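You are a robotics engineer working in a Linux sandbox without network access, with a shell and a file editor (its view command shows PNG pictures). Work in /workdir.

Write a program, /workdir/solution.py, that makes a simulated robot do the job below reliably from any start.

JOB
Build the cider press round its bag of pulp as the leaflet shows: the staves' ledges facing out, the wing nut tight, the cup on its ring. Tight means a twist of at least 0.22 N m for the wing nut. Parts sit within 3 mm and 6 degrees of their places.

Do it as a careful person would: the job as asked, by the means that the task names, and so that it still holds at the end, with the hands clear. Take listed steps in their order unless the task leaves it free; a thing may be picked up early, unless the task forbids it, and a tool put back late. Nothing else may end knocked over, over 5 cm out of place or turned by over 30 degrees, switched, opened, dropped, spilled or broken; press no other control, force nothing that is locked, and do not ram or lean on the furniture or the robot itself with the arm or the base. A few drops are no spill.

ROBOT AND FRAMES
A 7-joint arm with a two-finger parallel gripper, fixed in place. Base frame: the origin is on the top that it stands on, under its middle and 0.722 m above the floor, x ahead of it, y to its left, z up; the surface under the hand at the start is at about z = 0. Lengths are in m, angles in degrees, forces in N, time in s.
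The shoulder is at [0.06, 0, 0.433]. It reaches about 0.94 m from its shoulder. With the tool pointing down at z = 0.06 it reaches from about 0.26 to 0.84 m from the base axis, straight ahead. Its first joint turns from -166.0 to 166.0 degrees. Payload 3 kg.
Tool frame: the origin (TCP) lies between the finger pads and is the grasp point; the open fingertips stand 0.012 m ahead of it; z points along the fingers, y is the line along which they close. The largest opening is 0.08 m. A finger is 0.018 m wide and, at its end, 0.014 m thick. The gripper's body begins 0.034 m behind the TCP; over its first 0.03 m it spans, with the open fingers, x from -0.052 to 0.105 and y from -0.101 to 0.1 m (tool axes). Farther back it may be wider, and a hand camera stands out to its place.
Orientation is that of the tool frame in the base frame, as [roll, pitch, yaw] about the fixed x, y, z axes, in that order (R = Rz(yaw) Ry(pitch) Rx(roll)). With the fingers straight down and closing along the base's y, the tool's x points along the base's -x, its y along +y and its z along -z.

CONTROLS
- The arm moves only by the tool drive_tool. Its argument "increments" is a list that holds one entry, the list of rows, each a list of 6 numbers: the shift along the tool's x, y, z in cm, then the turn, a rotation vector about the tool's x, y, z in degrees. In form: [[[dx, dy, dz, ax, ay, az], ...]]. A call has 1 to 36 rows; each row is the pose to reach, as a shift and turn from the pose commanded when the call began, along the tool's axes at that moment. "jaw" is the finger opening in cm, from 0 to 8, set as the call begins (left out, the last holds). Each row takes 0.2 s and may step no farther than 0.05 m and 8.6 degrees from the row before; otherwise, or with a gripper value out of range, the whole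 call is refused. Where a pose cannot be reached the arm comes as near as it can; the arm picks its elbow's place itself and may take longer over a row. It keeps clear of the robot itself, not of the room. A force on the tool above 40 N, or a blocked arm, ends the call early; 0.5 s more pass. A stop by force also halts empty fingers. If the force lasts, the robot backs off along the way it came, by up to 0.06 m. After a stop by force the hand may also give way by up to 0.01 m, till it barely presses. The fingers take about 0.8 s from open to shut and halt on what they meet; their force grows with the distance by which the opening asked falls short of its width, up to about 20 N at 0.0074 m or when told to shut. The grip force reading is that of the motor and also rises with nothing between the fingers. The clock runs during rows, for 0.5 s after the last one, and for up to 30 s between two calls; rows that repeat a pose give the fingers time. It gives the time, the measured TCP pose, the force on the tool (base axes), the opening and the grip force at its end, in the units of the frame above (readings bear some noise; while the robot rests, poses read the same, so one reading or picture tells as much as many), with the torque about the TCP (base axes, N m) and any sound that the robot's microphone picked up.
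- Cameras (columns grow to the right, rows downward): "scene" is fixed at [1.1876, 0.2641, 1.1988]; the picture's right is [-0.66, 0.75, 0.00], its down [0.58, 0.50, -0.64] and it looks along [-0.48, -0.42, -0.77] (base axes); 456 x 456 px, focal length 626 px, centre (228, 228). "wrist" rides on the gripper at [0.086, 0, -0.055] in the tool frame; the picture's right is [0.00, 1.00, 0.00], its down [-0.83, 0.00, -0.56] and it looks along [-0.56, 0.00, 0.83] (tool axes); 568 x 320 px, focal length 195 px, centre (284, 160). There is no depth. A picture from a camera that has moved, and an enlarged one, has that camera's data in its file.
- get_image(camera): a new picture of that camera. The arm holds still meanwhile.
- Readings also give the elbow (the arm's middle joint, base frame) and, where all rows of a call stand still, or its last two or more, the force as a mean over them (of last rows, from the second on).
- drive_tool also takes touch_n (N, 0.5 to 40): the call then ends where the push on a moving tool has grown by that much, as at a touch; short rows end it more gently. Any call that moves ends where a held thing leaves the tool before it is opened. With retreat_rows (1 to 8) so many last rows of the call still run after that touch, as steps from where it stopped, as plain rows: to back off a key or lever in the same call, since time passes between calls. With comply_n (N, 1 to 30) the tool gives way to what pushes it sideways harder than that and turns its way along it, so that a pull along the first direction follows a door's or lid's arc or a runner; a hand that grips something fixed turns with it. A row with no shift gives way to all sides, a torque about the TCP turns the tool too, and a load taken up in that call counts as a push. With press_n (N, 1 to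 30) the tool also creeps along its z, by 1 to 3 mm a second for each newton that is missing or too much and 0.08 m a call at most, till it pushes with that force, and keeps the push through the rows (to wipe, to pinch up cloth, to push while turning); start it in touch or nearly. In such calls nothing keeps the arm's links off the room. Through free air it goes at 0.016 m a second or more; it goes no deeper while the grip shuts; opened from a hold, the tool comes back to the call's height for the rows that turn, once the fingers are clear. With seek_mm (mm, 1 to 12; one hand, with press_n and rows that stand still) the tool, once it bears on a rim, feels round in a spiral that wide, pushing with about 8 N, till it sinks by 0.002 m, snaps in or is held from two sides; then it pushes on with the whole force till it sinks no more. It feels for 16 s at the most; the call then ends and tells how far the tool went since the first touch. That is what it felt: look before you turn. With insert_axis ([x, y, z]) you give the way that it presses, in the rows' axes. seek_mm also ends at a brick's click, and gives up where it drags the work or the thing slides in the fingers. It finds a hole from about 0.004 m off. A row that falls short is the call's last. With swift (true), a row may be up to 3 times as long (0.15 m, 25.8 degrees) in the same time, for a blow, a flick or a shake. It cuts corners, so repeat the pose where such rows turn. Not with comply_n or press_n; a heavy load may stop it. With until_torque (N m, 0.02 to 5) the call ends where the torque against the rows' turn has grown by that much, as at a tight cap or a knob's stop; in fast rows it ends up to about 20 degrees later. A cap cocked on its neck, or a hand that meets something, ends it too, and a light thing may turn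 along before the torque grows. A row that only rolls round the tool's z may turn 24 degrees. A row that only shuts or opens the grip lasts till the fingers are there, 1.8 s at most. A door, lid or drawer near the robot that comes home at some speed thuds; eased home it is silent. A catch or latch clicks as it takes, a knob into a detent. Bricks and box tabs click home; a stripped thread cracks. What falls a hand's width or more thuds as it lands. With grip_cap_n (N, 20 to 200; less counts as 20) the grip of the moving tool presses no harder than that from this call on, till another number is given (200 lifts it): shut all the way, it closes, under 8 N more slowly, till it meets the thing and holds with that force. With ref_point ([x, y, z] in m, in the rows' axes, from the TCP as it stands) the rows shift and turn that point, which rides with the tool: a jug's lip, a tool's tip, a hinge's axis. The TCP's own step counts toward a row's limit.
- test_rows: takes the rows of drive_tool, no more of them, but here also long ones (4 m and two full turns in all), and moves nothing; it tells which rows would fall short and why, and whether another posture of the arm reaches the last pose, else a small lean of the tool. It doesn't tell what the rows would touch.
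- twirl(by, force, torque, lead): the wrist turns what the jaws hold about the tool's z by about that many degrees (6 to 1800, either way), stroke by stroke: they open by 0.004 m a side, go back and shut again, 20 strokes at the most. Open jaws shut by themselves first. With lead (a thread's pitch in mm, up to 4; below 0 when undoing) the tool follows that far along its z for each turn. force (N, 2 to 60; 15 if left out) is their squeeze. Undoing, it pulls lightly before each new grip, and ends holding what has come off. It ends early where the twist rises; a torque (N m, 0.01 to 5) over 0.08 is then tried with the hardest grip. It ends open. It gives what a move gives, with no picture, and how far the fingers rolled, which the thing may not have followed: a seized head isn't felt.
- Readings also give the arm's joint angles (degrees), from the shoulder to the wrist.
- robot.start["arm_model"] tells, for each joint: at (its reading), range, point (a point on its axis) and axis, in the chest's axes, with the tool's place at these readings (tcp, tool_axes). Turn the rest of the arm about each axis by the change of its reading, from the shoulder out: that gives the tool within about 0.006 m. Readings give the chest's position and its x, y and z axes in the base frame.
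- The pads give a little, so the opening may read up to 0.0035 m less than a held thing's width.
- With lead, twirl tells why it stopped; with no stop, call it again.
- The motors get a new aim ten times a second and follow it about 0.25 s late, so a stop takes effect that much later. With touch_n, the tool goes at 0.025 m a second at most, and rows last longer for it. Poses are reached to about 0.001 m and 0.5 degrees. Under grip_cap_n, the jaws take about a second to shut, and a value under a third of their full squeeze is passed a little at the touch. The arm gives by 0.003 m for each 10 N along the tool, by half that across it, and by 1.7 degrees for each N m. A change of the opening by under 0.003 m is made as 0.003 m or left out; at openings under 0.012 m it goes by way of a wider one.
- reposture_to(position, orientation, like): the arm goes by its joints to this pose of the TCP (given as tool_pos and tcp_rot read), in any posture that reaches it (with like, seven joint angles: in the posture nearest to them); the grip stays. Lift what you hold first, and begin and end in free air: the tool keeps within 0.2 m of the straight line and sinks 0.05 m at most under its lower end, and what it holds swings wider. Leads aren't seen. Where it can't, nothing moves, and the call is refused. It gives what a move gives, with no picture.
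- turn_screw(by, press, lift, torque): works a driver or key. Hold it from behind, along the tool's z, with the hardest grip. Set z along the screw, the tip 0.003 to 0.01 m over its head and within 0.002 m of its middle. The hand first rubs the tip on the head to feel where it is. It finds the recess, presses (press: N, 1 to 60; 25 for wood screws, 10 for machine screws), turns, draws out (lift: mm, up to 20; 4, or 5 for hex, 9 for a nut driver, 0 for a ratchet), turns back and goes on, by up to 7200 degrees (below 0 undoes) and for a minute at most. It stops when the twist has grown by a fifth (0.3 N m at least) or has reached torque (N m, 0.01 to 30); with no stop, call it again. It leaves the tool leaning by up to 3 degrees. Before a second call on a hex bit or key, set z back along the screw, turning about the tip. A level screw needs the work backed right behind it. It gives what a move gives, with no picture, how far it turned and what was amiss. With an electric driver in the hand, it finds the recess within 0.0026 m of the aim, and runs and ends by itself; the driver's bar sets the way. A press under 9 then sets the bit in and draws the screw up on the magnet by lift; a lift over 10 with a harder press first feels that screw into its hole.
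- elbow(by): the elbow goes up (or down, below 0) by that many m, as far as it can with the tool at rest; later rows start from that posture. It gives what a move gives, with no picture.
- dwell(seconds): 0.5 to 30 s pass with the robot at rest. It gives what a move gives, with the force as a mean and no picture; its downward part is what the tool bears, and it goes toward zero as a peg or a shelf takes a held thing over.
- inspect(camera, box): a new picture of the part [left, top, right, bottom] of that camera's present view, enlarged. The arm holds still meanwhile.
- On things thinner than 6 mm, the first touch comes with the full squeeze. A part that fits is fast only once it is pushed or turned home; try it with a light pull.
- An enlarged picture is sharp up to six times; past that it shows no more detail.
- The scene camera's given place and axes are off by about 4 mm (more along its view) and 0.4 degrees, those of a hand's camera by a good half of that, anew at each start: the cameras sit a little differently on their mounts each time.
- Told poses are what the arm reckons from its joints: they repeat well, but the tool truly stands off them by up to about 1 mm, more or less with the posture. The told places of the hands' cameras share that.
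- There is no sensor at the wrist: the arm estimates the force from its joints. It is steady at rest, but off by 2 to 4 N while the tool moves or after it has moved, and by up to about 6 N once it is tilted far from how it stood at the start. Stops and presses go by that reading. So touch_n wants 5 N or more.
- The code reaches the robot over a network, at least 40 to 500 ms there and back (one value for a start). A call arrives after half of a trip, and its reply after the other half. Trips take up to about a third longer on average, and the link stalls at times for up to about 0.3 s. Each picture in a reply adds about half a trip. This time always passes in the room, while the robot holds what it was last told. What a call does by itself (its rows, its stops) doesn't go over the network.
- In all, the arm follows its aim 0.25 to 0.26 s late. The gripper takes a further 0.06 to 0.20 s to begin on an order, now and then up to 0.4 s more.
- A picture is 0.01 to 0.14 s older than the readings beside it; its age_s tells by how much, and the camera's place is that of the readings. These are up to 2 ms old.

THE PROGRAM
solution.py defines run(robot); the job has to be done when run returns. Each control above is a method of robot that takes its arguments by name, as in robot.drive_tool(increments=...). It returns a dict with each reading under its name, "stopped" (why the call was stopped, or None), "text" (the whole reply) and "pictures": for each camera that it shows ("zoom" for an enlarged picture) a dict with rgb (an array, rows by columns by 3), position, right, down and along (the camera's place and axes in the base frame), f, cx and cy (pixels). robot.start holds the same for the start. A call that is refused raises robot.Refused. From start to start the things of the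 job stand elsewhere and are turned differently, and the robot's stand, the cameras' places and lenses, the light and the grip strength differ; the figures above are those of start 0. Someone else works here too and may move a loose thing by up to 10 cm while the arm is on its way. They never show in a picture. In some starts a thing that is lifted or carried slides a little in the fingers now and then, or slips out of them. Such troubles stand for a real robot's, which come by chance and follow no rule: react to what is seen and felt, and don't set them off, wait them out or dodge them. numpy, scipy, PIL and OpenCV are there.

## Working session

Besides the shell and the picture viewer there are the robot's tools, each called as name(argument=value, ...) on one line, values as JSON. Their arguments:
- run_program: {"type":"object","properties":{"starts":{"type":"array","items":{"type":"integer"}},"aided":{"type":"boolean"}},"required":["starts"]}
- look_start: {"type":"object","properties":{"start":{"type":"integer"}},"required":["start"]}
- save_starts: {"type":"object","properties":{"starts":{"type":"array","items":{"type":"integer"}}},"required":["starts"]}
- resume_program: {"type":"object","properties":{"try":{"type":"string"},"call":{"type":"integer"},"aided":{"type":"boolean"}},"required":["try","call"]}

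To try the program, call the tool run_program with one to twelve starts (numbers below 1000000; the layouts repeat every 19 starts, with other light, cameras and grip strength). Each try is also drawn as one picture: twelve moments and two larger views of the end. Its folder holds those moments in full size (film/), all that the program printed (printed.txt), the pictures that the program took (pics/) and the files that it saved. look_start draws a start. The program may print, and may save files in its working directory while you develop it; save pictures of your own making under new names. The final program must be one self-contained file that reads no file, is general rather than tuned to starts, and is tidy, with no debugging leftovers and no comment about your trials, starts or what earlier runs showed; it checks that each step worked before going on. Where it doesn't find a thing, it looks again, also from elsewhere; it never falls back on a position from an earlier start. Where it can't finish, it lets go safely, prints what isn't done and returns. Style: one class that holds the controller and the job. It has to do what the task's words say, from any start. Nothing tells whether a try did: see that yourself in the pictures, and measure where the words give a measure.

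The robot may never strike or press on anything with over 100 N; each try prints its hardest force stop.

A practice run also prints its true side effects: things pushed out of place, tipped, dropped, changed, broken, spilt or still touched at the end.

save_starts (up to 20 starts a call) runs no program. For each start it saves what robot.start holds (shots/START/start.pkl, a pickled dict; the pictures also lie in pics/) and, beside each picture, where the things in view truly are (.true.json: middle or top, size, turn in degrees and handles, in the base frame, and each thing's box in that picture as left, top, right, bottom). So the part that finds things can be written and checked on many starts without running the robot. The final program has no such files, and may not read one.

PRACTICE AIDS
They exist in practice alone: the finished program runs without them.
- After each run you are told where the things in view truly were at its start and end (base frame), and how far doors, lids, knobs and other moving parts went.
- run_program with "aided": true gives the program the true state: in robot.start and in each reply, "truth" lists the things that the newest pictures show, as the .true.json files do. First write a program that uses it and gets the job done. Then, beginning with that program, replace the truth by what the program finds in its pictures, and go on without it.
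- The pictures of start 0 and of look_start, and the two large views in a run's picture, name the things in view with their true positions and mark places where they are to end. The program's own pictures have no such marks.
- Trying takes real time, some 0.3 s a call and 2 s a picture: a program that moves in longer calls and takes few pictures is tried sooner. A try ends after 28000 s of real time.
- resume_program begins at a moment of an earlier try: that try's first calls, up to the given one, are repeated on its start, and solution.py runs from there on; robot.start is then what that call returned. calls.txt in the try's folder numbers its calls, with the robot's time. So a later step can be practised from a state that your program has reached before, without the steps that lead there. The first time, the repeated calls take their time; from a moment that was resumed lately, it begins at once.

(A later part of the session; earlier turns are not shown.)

View /workdir/pics/views.png

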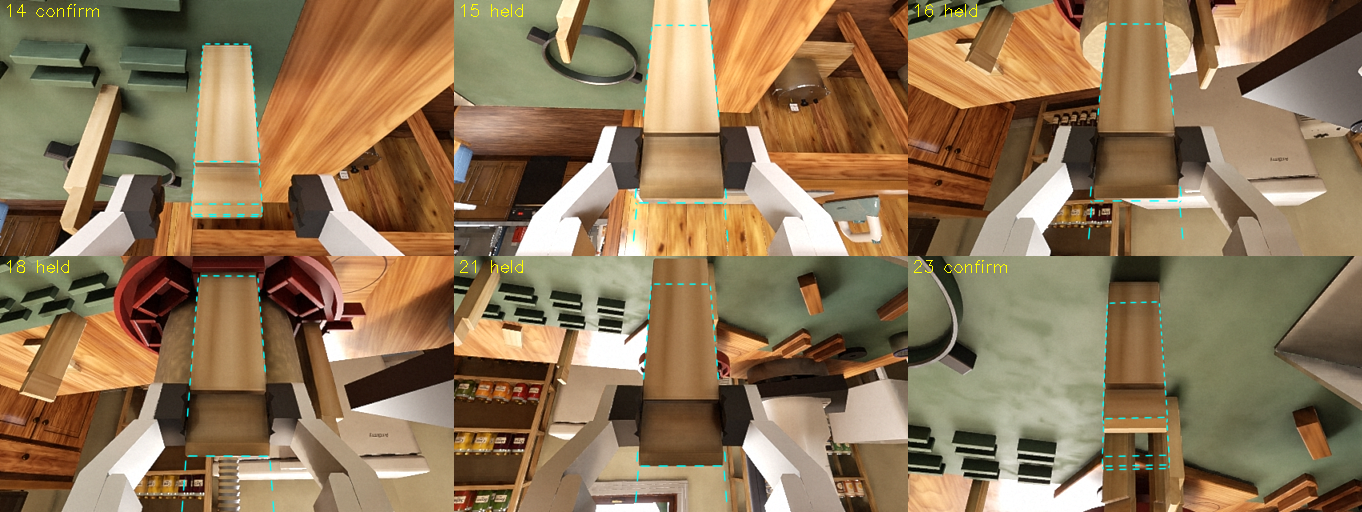

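```bash
cd /workdir; export OMP_NUM_THREADS=1 OPENBLAS_NUM_THREADS=1; grep -n "SURE\b.*=\|LIKELY.*=" dev/p5_find.py | head -3; sed -n '/^def refit/,/^def /p;/^def leeway_in_hand/,/^def /p;/^def search_pose/,/^def /p' dev/p3_vision.py dev/p5_find.py dev/p4_shapes.py | grep -v "^$"
python3 - <<'E'
import re,glob,collections,numpy as np
S=collections.defaultdict(list); low=[]
for f in sorted(glob.glob('/workdir/runs/0[12][019]_start*/log.txt')):
    L=open(f).read().split('\n')
    for k,l in enumerate(L):
        m=re.match(r'  held (.*) change \[(.*?)\] support \[(.*?)\] (\S+)',l)
        if m:
            s=max(map(float,m[3].split(','))); S[m[1]].append(s)
            v=re.search(r'view (\d+)',L[k+1])
            if s<0.58: low.append((f.split('/')[3],v and v[1],m[1],s))
for n,s in S.items(): print(n,len(s),np.percentile(s,[0,1,5,25,50,90]).round(2))
print(len(low)); 
by=collections.defaultdict(list)
for r,v,n,s in low: by[r,n].append('%s:%.2f'%(v,s))
for k,v in by.items(): print(*k,*v[:10])
E
```

```text
9:CERTAIN, SURE, LIKELY, POSSIBLE = 0.7, 0.6, 0.42, 0.3
212:            enough = len(best_apart(fits, count, SURE)) == count
def leeway_in_hand(tool, origin, slide, swivel):
    """The same for a thing between the pads: it can slide along them and swivel between them."""
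    axes = tool[:3, :3]
    turns = axes * np.radians([0.5, swivel, 1.0])
    return np.block([[axes * np.array([slide, 0.5, slide]) * MM, np.cross(turns.T, origin - tool[:3, 3]).T],
                     [np.zeros((3, 3)), turns]])
STEADY = leeway(0, 0, 0, 0)
JITTER = leeway(0.3, 0.3, 0.04, 0.04)
def make_view(picture, mount=None):
def search_pose(thing, views, others, spread, rng):
    """Moves the thing, within about its spread, to where its edges agree best."""
    corners = thing.shape.corners @ thing.pose[:3, :3].T
    swept = np.linalg.norm(spread[:3].T + np.cross(spread[3:].T, corners[:, None]), axis=2).max()
    found = [e for e in (edge_profiles(v, thing, others, np.clip(2.6 * swept, 3 * MM, 25 * MM), 61) for v in views) if e]
    if not found:
        return
    levers = np.concatenate([lever(e, thing.pose[:3, 3]) for e in found]) @ spread / found[0].step
    merit = np.concatenate([(e.strength - gaussian_filter1d(e.strength, max(8, 3 * e.pixel / e.step), axis=1))
                            * e.weight[:, None] for e in found])
    merit[:, [0, -1]] = 0
    chosen = rng.permutation(len(merit))[:400]
    levers, merit, rows = levers[chosen], merit[chosen], np.arange(len(chosen))
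    tries = np.r_[np.zeros((1, 6)), rng.normal(size=(2000, 6))]
    for blur in (2.5, 1.8, 1.2, 0.8, 0.6):
        columns = np.clip(np.rint(tries @ levers.T + 30), 0, 60).astype(int)
        score = gaussian_filter1d(merit, blur, axis=1)[rows, columns].mean(1)
        best = tries[np.argsort(0.001 * np.sum(tries ** 2, 1) - score)[:20]]
        tries = np.r_[best, np.repeat(best, 30, 0) + rng.normal(size=(600, 6)) * blur / 12]
    thing.pose = twisted(thing.pose, spread @ best[0])
def settle_poses(things, spreads, views, others, reach, mount_spread=STEADY, view_spread=STEADY):
def refit(thing, views, others, spread, rng):
    """Fits the thing to the pictures that show it and notes how well they bear it out."""
    middle = carry(thing.pose, thing.shape.centre)
    views = sorted((v for v in views if in_frame(v, carry(thing.pose, thing.shape.marks)).mean() > 0.15),
                   key=lambda v: np.linalg.norm(v.pose[:3, 3] - middle) / v.f)[:7]
    others = [t for t in others if t is not thing]
    pixel = np.mean([np.linalg.norm(v.pose[:3, 3] - middle) / v.f for v in views] or [0])
    if np.abs(spread[:3]).max() > 1.6 * MM:
        search_pose(thing, views, others, spread, rng)
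    for reach in (2 * MM + 1.5 * pixel, 1 * MM + pixel):
        settle_poses([thing], [spread], views, others, reach, view_spread=JITTER)
    thing.support, thing.evidence = edge_support(thing, views, others)
    return thing
# ---------------------------------------------------------------- finding things
CELL = 0.0025
PAD = 64
LEVEL = MAT_HEIGHT / 2
VOXEL = np.float32([CELL, CELL, LEVEL])
CERTAIN, SURE, LIKELY, POSSIBLE = 0.7, 0.6, 0.42, 0.3
UPRIGHT, FLAT, ON_EDGE = np.eye(4), turn(Y, -90), turn(X, 90)
# For each part: how many there are, and its rests as (attitude, span and step of its turn).
PARTS = {
    "stand": (1, [(UPRIGHT, 360, 4)]),
    "hoop": (1, [(UPRIGHT, 180, 5)]),
    "half plate": (2, [(UPRIGHT, 360, 6)]),
    "wing nut": (1, [(UPRIGHT, 180, 5)]),
    "cup": (1, [(UPRIGHT, 1, 1)]),
    "disc": (1, [(UPRIGHT, 1, 1)]),
    "block": (2, [(UPRIGHT, 180, 6)]),
    "stave": (8, [(UPRIGHT, 360, 15), (FLAT, 180, 5), (ON_EDGE, 180, 5)]),
}
OVERTURNED = {
    "half plate": [(turn(Y, lean), 360, 8) for lean in (138.5, 180, -125.2, -90)],
    "wing nut": [(turn(X, 90), 360, 5), (turn(X, 180), 180, 5)],
    "cup": [(turn(Y, 85.5), 360, 8), (turn(Y, 180), 1, 1)],
}
def is_green(rgb):
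stave 1032 [0.38 0.52 0.66 0.79 0.82 0.86]
hoop 90 [0.52 0.53 0.58 0.68 0.74 0.85]
half plate 153 [0.46 0.58 0.65 0.74 0.78 0.84]
block 111 [0.56 0.57 0.67 0.74 0.77 0.81]
disc 94 [0.67 0.69 0.72 0.76 0.78 0.81]
wing nut 50 [0.7  0.71 0.74 0.77 0.8  0.84]
cup 51 [0.54 0.57 0.61 0.7  0.73 0.8 ]
25
019_start21 block 168:0.56 170:0.56
019_start22 stave 47:0.51 48:0.56
019_start22 cup 258:0.54
019_start29 half plate 206:0.55 207:0.46
021_start39 stave 69:0.52 70:0.52
021_start42 stave 44:0.43 45:0.41 62:0.51 64:0.54
021_start43 hoop 155:0.53
021_start44 stave 52:0.57 56:0.56 106:0.51
021_start45 stave 15:0.44 16:0.43 19:0.38 21:0.41 22:0.44
021_start46 hoop 169:0.52 171:0.54 173:0.54
```

```bash
cd /workdir; export OMP_NUM_THREADS=1 OPENBLAS_NUM_THREADS=1; cat dev/t_views.py | head -30; python3 - <<'E'
import sys; sys.path.insert(0,'/workdir/dev')
from t_state import *
C=[('019_start21',168),('019_start22',47),('019_start22',258),('019_start29',206),('019_start29',207),('021_start39',69),('021_start42',44),('021_start42',62),('021_start43',155),('021_start44',52),('021_start44',106),('021_start46',169)]
import subprocess
ims=[]
for r,n in C:
    subprocess.run(['python3','dev/t_views.py',r,'1','0.7',str(n)],capture_output=True); ims.append(cv2.imread('pics/views.png'))
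cv2.imwrite('pics/views.png',np.vstack([np.hstack(ims[k:k+3]) for k in range(0,12,3)]))
E
```

```text
"""t_views.py run cols scale n1 n2 ... -> pics/views.png"""
import sys; sys.path.insert(0,'/workdir/dev')
from devlib import *
G=load(*ALL); globals().update(G)
def getview(run,n):
    d=pickle.load(open('%s/v%03d.pk'%(run,n),'rb')); v=Record(**d['view']); v.image=cv2.imread('%s/v%03d.png'%(run,n))[...,::-1].astype(np.float32)
    v.blockers=[Record(shape=finger_shape(round(2*(b*1000-27.5))),pose=v.tool) for b in d['blockers']]
    return v,[make_thing(*t) for t in d['things']],[make_thing(*t) for t in d['others']],d['tag']
if __name__=='__main__':
    run=glob.glob('runs/%s*'%sys.argv[1])[0]; ims=[]
    for n in sys.argv[4:]:
        v,T,O,tag=getview(run,abs(int(n))); im=overlay(G,v,T if int(n)>0 else [],T+O,float(sys.argv[3])); cv2.putText(im,n+' '+tag,(4,16),0,.55,(0,255,255),1); ims.append(im)
    grid(ims,int(sys.argv[2]),'pics/views.png')
```

View /workdir/pics/views.png

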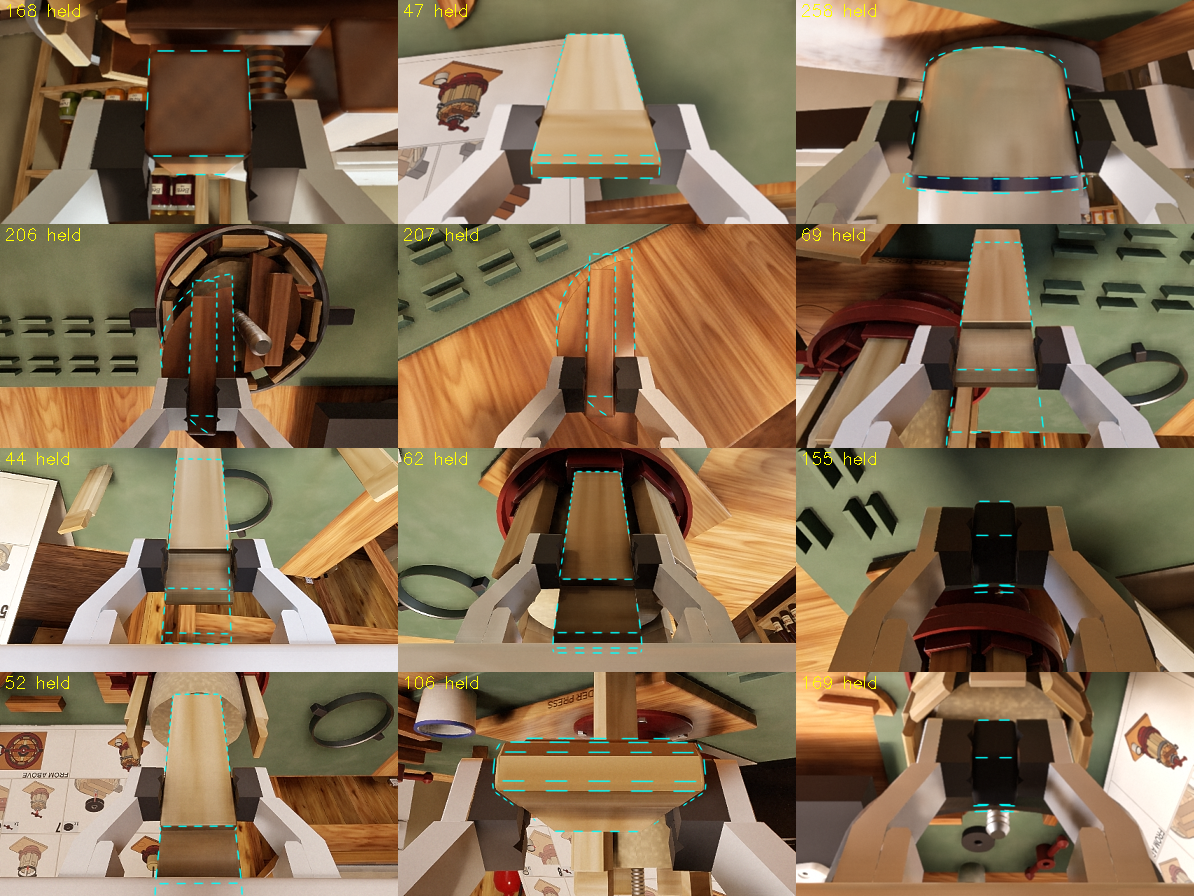

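```bash
cd /workdir; export OMP_NUM_THREADS=1 OPENBLAS_NUM_THREADS=1
cat > dev/t_hold.py <<'E'
"""wider in-hand search on logged views"""
import sys; sys.path.insert(0,'/workdir/dev')
from t_views import *
import re
np.set_printoptions(suppress=True,precision=1,linewidth=190,legacy='1.25')
rng=np.random.default_rng(0); ims=[]; n=0; t0=time.time()
for f in sorted(glob.glob('/workdir/runs/%s*/log.txt'%sys.argv[1])):
    L=open(f).read().split('\n'); run=f[:-8]
    for k,l in enumerate(L):
        m=re.match(r'  held (.*) change \[(.*?)\] support \[(.*?)\] (\S+)',l)
        if not m: continue
        s=max(map(float,m[3].split(','))); v=re.search(r'view (\d+)',L[k+1])
        if s>=0.7 or not v: continue
        view,T,O,tag=getview(run,int(v[1])); part=T[0]; n+=1
        before=inverse(view.tool)@part.pose
        down=unit(-view.tool[2,:3]*(X+Z))
        starts=[pose(d*MM*down) for d in (10,18,26,34)]+[turn(Y,a) for a in (-30,-15,15,30)]
        fits=[]
        for st in starts:
            at=view.tool@st@before
            fits.append(refit(make_thing(part.name,at),[view],O,leeway_in_hand(view.tool,at[:3,3],4,6),rng))
        b=max(fits,key=lambda t:t.support); g=gap(b.pose,part.pose)
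        if b.support>s+0.03 and (g[0]>.003 or g[1]>4):
            print(run[14:],v[1],part.name,s,np.array([t.support*100 for t in fits]).astype(int),'%.0fmm %.0fdeg ev %.0f/%s'%(g[0]*1e3,g[1],b.evidence,m[4]))
            im=overlay(G,view,[b],[b]+O,.55); cv2.putText(im,run[-2:]+' '+v[1],(4,16),0,.55,(0,255,255),1); ims.append(im)
print(n,time.time()-t0); grid(ims,4,'pics/hold%s.png'%sys.argv[1])
E
python3 dev/t_hold.py 019 > /tmp/h1 & python3 dev/t_hold.py 021; wait; cat /tmp/h1
```

```text
021_start39 69 stave 0.52 [87 86 86 86 33 43 26 28] 19mm 3deg ev 44/35.48
021_start39 70 stave 0.52 [83 41 47 43 23 83 67 47] 5mm 3deg ev 45/43.82
021_start39 182 half plate 0.65 [64 33 23 13 22 49 69 23] 6mm 6deg ev 25/22.47
021_start42 44 stave 0.43 [75 77 77 35 32 36 41 42] 15mm 5deg ev 43/48.37
021_start42 45 stave 0.41 [78 71 70 44 37 41 40 37] 14mm 9deg ev 44/47.17
021_start42 62 stave 0.51 [56 52 42 50 54 48 56 41] 11mm 10deg ev 49/46.41
021_start42 64 stave 0.54 [57 44 43 42 50 34 57 64] 27mm 20deg ev 43/46.43
021_start43 148 hoop 0.58 [63 23 18 20 49 53 26 41] 4mm 2deg ev 14/13.77
021_start43 155 hoop 0.53 [62 20 23 22 48 12 28 43] 9mm 4deg ev 15/10.0
021_start43 331 cup 0.69 [77  8 16 18 22 78 78 70] 2mm 5deg ev 54/27.92
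021_start44 56 stave 0.56 [61 57 38 38 43 50 41 37] 7mm 1deg ev 47/38.97
021_start44 60 stave 0.6 [63 60 39 37 38 47 31 33] 6mm 1deg ev 51/38.96
021_start45 15 stave 0.44 [74 75 75 75 43 44 44 32] 24mm 0deg ev 39/31.23
021_start45 16 stave 0.43 [65 76 76 77 29 28 41 26] 23mm 0deg ev 39/31.21
021_start45 18 stave 0.65 [60 80 80 39 59 55 43 41] 22mm 5deg ev 39/34.45
021_start45 19 stave 0.38 [78 79 79 79 34 42 42 28] 22mm 5deg ev 40/31.54
021_start45 21 stave 0.41 [51 70 69 69 28 37 40 33] 22mm 3deg ev 41/31.47
021_start45 22 stave 0.44 [68 67 65 65 38 43 44 42] 23mm 2deg ev 38/31.47
021_start48 71 stave 0.67 [70 62 25 18 27 62 61 30] 11mm 6deg ev 31/31.79
74 8.971254110336304
019_start21 168 block 0.56 [53 21 18  0 57 51 59 56] 9mm 12deg ev 10/13.0
019_start21 170 block 0.56 [63 20 20  0 58 49 54 59] 4mm 3deg ev 11/13.0
019_start22 50 stave 0.66 [61 61 31 13 35 81 42 24] 6mm 4deg ev 26/24.53
019_start22 52 stave 0.69 [72 38 17 31 37 81 35 31] 5mm 2deg ev 26/23.49
019_start22 54 stave 0.66 [47 56 29 23 24 78 41 23] 7mm 4deg ev 26/23.14
019_start22 56 stave 0.69 [45 63 32 28 38 80 35 24] 6mm 3deg ev 26/23.33
019_start22 258 cup 0.54 [72  9 12 24 21 70 73 46] 3mm 1deg ev 31/32.5
019_start28 300 cup 0.66 [61  4 43 52 42 64 71 67] 3mm 3deg ev 32/33.16
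019_start29 206 half plate 0.55 [81 62 54 41 58 82 50 48] 9mm 2deg ev 37/43.28
019_start29 207 half plate 0.46 [47 49 48 28 57 47 46 20] 7mm 6deg ev 40/44.14
019_start29 316 cup 0.61 [70 11 15 16 24 69 70 65] 3mm 1deg ev 30/32.23
66 8.126057147979736
```

```bash
cd /workdir; python3 -c "
import cv2,numpy as np
a,b=cv2.imread('pics/hold021.png'),cv2.imread('pics/hold019.png'); cv2.imwrite('pics/views.png',np.vstack([a,b]))"
```

```text
(no output)
```

View /workdir/pics/views.png

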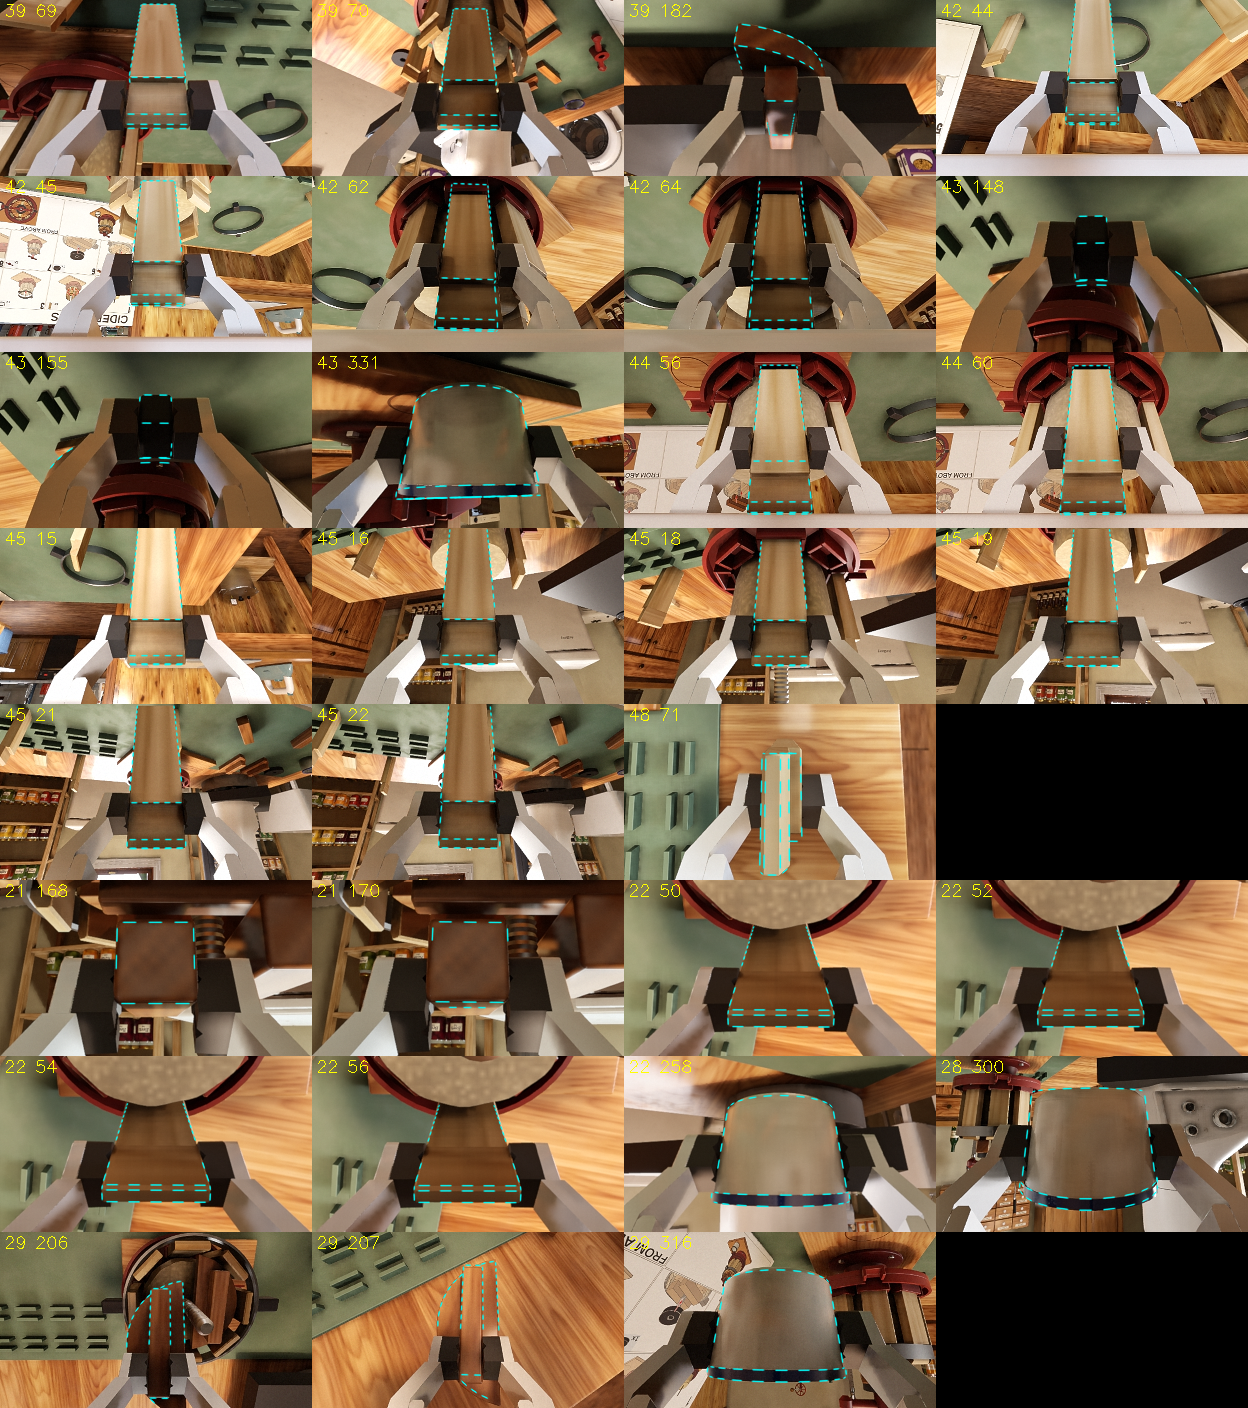

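```bash
cd /workdir; awk '/\[view 45\]/,/\[view 62\]/' runs/019_start22/log.txt | grep -v "view \|round\|likeness" | cut -c1-150; grep -A6 "\[view 257\]" runs/019_start22/log.txt | cut -c1-150
```

```text
  confirm stave [640.8  38.1   9. ][  0.    0.  -52.3] moved [0.0005, 0.15] support 0.72 60.0
  feel None short [-0.74  0.51 -0.5 ] force [ 0.9 -0.7 -1. ]
  gripped 0.032 0.0318 35.8 [ 0.9 -0.7 -0.9]
  held stave change [ 1.55  0.28  1.02 -2.89  0.12 -0.9 ] support [0.51, 0.51, 0.51, 0.51] 33.07 0.032
  drop seat caution 1.0 room 0.0069 [ 47.  22. -10. 134.  -8.  44. -12.]
  held stave change [ -0.9    0.21   1.41   2.54 -14.81   2.25] support [0.56, 0.46, 0.45, 0.42] 32.47 0.032
  stand moved [-0.3  -0.27  0.7   6.06  4.17 -1.29] support 0.79 333.88
  held stave change [-1.15 -0.42  1.38  8.6  -7.64  5.81] support [0.66] 24.53 0.032
  stand moved [-0.19  0.1   0.41  0.43 -0.3  -2.61] support 0.77 177.99
  line up [ 1.08  0.67 -1.63] [-0.64 -0.29 -0.34]
  held stave change [  0.2    0.18  -0.67 -10.96  26.1  -10.55] support [0.69] 23.49 0.032
  stand moved [ 0.06  0.08  0.18  2.2  -0.03  0.27] support 0.74 181.86
  line up [0.25 2.38 1.02] [ 1.45 -0.26  0.89]
  held stave change [ -0.15  -0.14   0.62   9.35 -23.32   8.17] support [0.66] 23.14 0.032
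  stand moved [ 0.18  0.17 -0.16  1.3  -1.03 -0.71] support 0.75 185.13
  line up [-0.82 -1.86 -0.94] [-1.51  0.26 -0.6 ]
  held stave change [-0.09  0.1  -0.2  -8.01 16.41 -6.62] support [0.69] 23.33 0.032
  stand moved [-0.27  0.12  0.08  1.41 -0.33  0.63] support 0.75 183.2
  line up [ 0.41  1.72 -0.34] [ 1.06 -0.09  0.46]
  held stave change [ -0.41  -0.11   0.97   9.27 -31.07   7.96] support [0.7] 24.53 0.032
  stand moved [ 0.09  0.05 -0.29  0.87 -0.4  -0.3 ] support 0.73 185.52
  line up [-0.62 -2.25 -0.85] [-1.75  0.6  -0.54]
  feel None short [ 0.07 -0.3   1.39] force [-0.7 -1.4  1.7]
  seated? [-0.27  0.76 -2.61]
  stand moved [ 0.01 -0.22  0.32 -4.17  1.71  2.6 ] support 0.77 309.56
  in seat [  0.5 -61.5  63.2][  0.    0.1 -89.9] [0.0019, 0.17] [0.64, 0.41] 31.28
## state 4 time 286.9 cpu 42
== 287 stave seat [585.2  58.3   9. ][  0.    0.  -41.5] grip [11.5  0.  72. ][180.  10.   0.] [   1.   39.    4.  120.   10.   28. -144.] [  61.   21
  confirm stave [586.   57.8   9. ][  0.    0.  -41.5] moved [0.0009, 0.0072] support 0.72 49.38
   [view 257]
  feel None short [-0.94 -0.41  0.7 ] force [ 1.8 -0.1  0. ]
  gripped 0.0513 0.052 36.1 [ 1.3  0.2 -1.6]
  held cup change [-0.54  0.38 -0.92 -0.34  1.7  -0.82] support [0.53, 0.54, 0.3, 0.29] 32.5 0.0513
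   [view 258]
  drop seat caution 1.0 room 0.0094 [  72.   37.  -17.  143.  -56.   25. -192.]
  held cup change [  0.61  -0.31  -2.34 -22.12 -85.85  11.04] support [0.49, 0.73] 57.28 0.0513
```

```bash
cd /workdir; export OMP_NUM_THREADS=1 OPENBLAS_NUM_THREADS=1
python3 - <<'E'
import sys; sys.path.insert(0,'/workdir/dev'); from ed import *
cut('p8_job',"        for slide, swivel in ((0.25, 0.3)","        log(\"  held\"",'''        sag = unit(-view.tool[2, :3] * (X + Z) + 0.01 * Z) * MM
        slips = [pose(distance * sag) for distance in (9, 17, 25, 33)] + [turn(Y, a) for a in (-15, 15, -30, 30)]
        trials = [(self.known_hold, 0.25, 0.3, 0.11), (before, 1.5, 2.5, 0.05), (before, 4, 6, 0), (before, 9, 13, 0)]
        for hold, slide, swivel, credit in trials + [(slip @ before, 4, 6, -0.04) for slip in slips]:
            spread = leeway_in_hand(view.tool, (view.tool @ hold)[:3, 3], slide, swivel)
            fits.append(refit(make_thing(part.name, view.tool @ hold), [view], self.others(), spread, self.random))
            fits[-1].credit = credit
            if len(fits) > 1 and max(t.support for t in fits) > CERTAIN:
                break
        fit = max(fits, key=lambda t: t.support + t.credit)
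''')
E
grep -n "Mishap, Impasse = " -B3 -A3 dev/p6_control.py; cat dev/inject.py | head -40; grep -n "def log_stop" -A8 dev/dbg.py
```

```text
5-RUN_UP = np.array([1.5, 1.5, 5]) * MM
6-PECKS = [(0, 0), (0, 0), (1.2, 0), (-1.2, 0), (0, 1), (0, -1), (2.4, 0), (-2.4, 0), (1.2, 1), (-1.2, -1), (1.2, -1), (-1.2, 1)]
7-PITCH, STROKE, TIGHT = 1.6 * MM, (-80, 100), 0.45
8:Mishap, Impasse = InterruptedError, LookupError
9-
10-
11-class CiderPress:


_travel=CiderPress.travel
def _travel2(job,joints):
    if not hasattr(job,'irng'): job.irng=np.random.default_rng(int(job.focal*100)); job.dropped={}
    p=job.held
    if p and job.irng.random()<({'stave':0.13}.get(p.name,0.45))*0.3**job.dropped.get(id(p),0):
        route=job.route(job.joints,joints,job.clutter())
        if route:
            job.dropped[id(p)]=job.dropped.get(id(p),0)+1
            pts=[job.joints]+route; share=job.irng.uniform(0,len(route))*job.irng.uniform(.3,1); k=int(share)
            for q in route[:k]: job.swing_to(q)
            job.swing_to(pts[k]+(share-k)*(pts[k+1]-pts[k]))
            log('INJECT',p.name,show(job.tool@job.hold)); job.jaws(job.width+0.008); job.robot.dwell(seconds=1); job.jaws(0)
            log('INJECT did not fall')
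    _travel(job,joints)
CiderPress.travel=_travel2
38:def log_stop(job):
39-    if job.stopped and 'changed by as much' not in job.stopped and 'torque grew' not in job.stopped: log('  STOP',job.reply['time'],job.stopped,job.width,job.force)
40-def log_move(job,m,seat):
41-    if not m.goal: log('== %.0f'%job.reply['time'],seat.name,'DRAG',show(m.thing.pose),'to',show(m.tools[-1]),m.opening,m.joints[1].round(),job.caution)
42-    else: log('== %.0f'%job.reply['time'],seat.name,'seat' if m.goal.seat else 'stage',show(m.thing.pose),'grip',show(m.grip.pose),m.pick.joints[1].round(),m.drop.joints[1].round(),job.caution,'cpu %.0f'%time.process_time())
43-def log_truth(job,tag=''):
44-    if 'truth' not in job.robot.start: return
45-    T=job.robot.get_image(camera='scene')['truth']+job.robot.get_image(camera='wrist')['truth']
46-    log('  truth',tag,sorted({(t['name'][-7:],*np.round(1000*np.array(t['centre'])).astype(int).tolist(),t.get('yaw')) for t in T if not tag or tag in t['name']},key=str))
```

```bash
cd /workdir; export OMP_NUM_THREADS=1 OPENBLAS_NUM_THREADS=1
python3 - <<'E'
import sys; sys.path.insert(0,'/workdir/dev'); from ed import *
sub('p8_job',"""            except Mishap as mishap:
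                print(f"Setback: {mishap}.")
                setbacks += 1""","""            except (Mishap, ValueError, self.robot.Refused) as mishap:
                print(f"Setback: {mishap}.")
                log_trace(mishap)
                setbacks += 1""")
sub('p8_job',"""            except (Mishap, Impasse, self.robot.Refused) as reason:
                print(f"Setback: {reason}.")""","""            except Exception as reason:
                print(f"Setback: {reason}.")
                log_trace(reason)""")
sub('p8_job',"""        except (Mishap, Impasse, self.robot.Refused) as reason:
            print(f"Stopped: {reason}.")""","""        except Exception as reason:
            print(f"Stopped: {reason}.")
            log_trace(reason)""")
open('/workdir/dev/dbg.py','a').write('''
def log_trace(e):
    import traceback
    if type(e) not in (InterruptedError,LookupError): print('TRACE',traceback.format_exc())
''')
E
python3 dev/build.py; python3 -c "import ast;ast.parse(open('solution.py').read())"; wc -l solution.py; timeout 500 python3 dev/t_find.py 3 9 2>&1 | tail -8 | cut -c1-200
```

```text
2152 lines
2152 solution.py
    fits.append(examine(thing, views, taken, mat, rng))
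                ~~~~~~~^^^^^^^^^^^^^^^^^^^^^^^^^^^^^^^
  File "/tmp/_cat.py", line 823, in examine
    return grounded(best, mat)
  File "/tmp/_cat.py", line 804, in grounded
    at = pose(middle_of(thing)) @ squared(thing.pose) @ pose(-thing.shape.centre)
                                  ^^^^^^^
NameError: name 'squared' is not defined
```

```bash
cd /workdir; export OMP_NUM_THREADS=1 OPENBLAS_NUM_THREADS=1; head -5 dev/t_find.py | cut -c1-200; sed -i 's/^G=load([^)]*)/G=load(*ALL)/' dev/t_find.py; cp data/found3.pk data/found9.pk /tmp/; timeout 500 python3 dev/t_find.py 3 9 2>&1 | tail -6 | cut -c1-200
```

```text
import sys; sys.path.insert(0,'/workdir/dev')
from devlib import *
G=load('p1_geom','dbg','p2_arm','p3_vision','p4_shapes','p5_find','p6_control'); globals().update(G)
np.set_printoptions(suppress=True,precision=2,linewidth=150,legacy='1.25')
for s in map(int,sys.argv[1:]):
cup [0.81] []
disc [0.83] []
block [0.91, 0.84] [[0.5, False]]
stave [0.86, 0.8, 0.78, 0.77, 0.72, 0.71, 0.71, 0.64] [[0.43, True]]
-91 -90 -90 -91 -89 
== 9 8.5 s 17 max err 2.1 []
```

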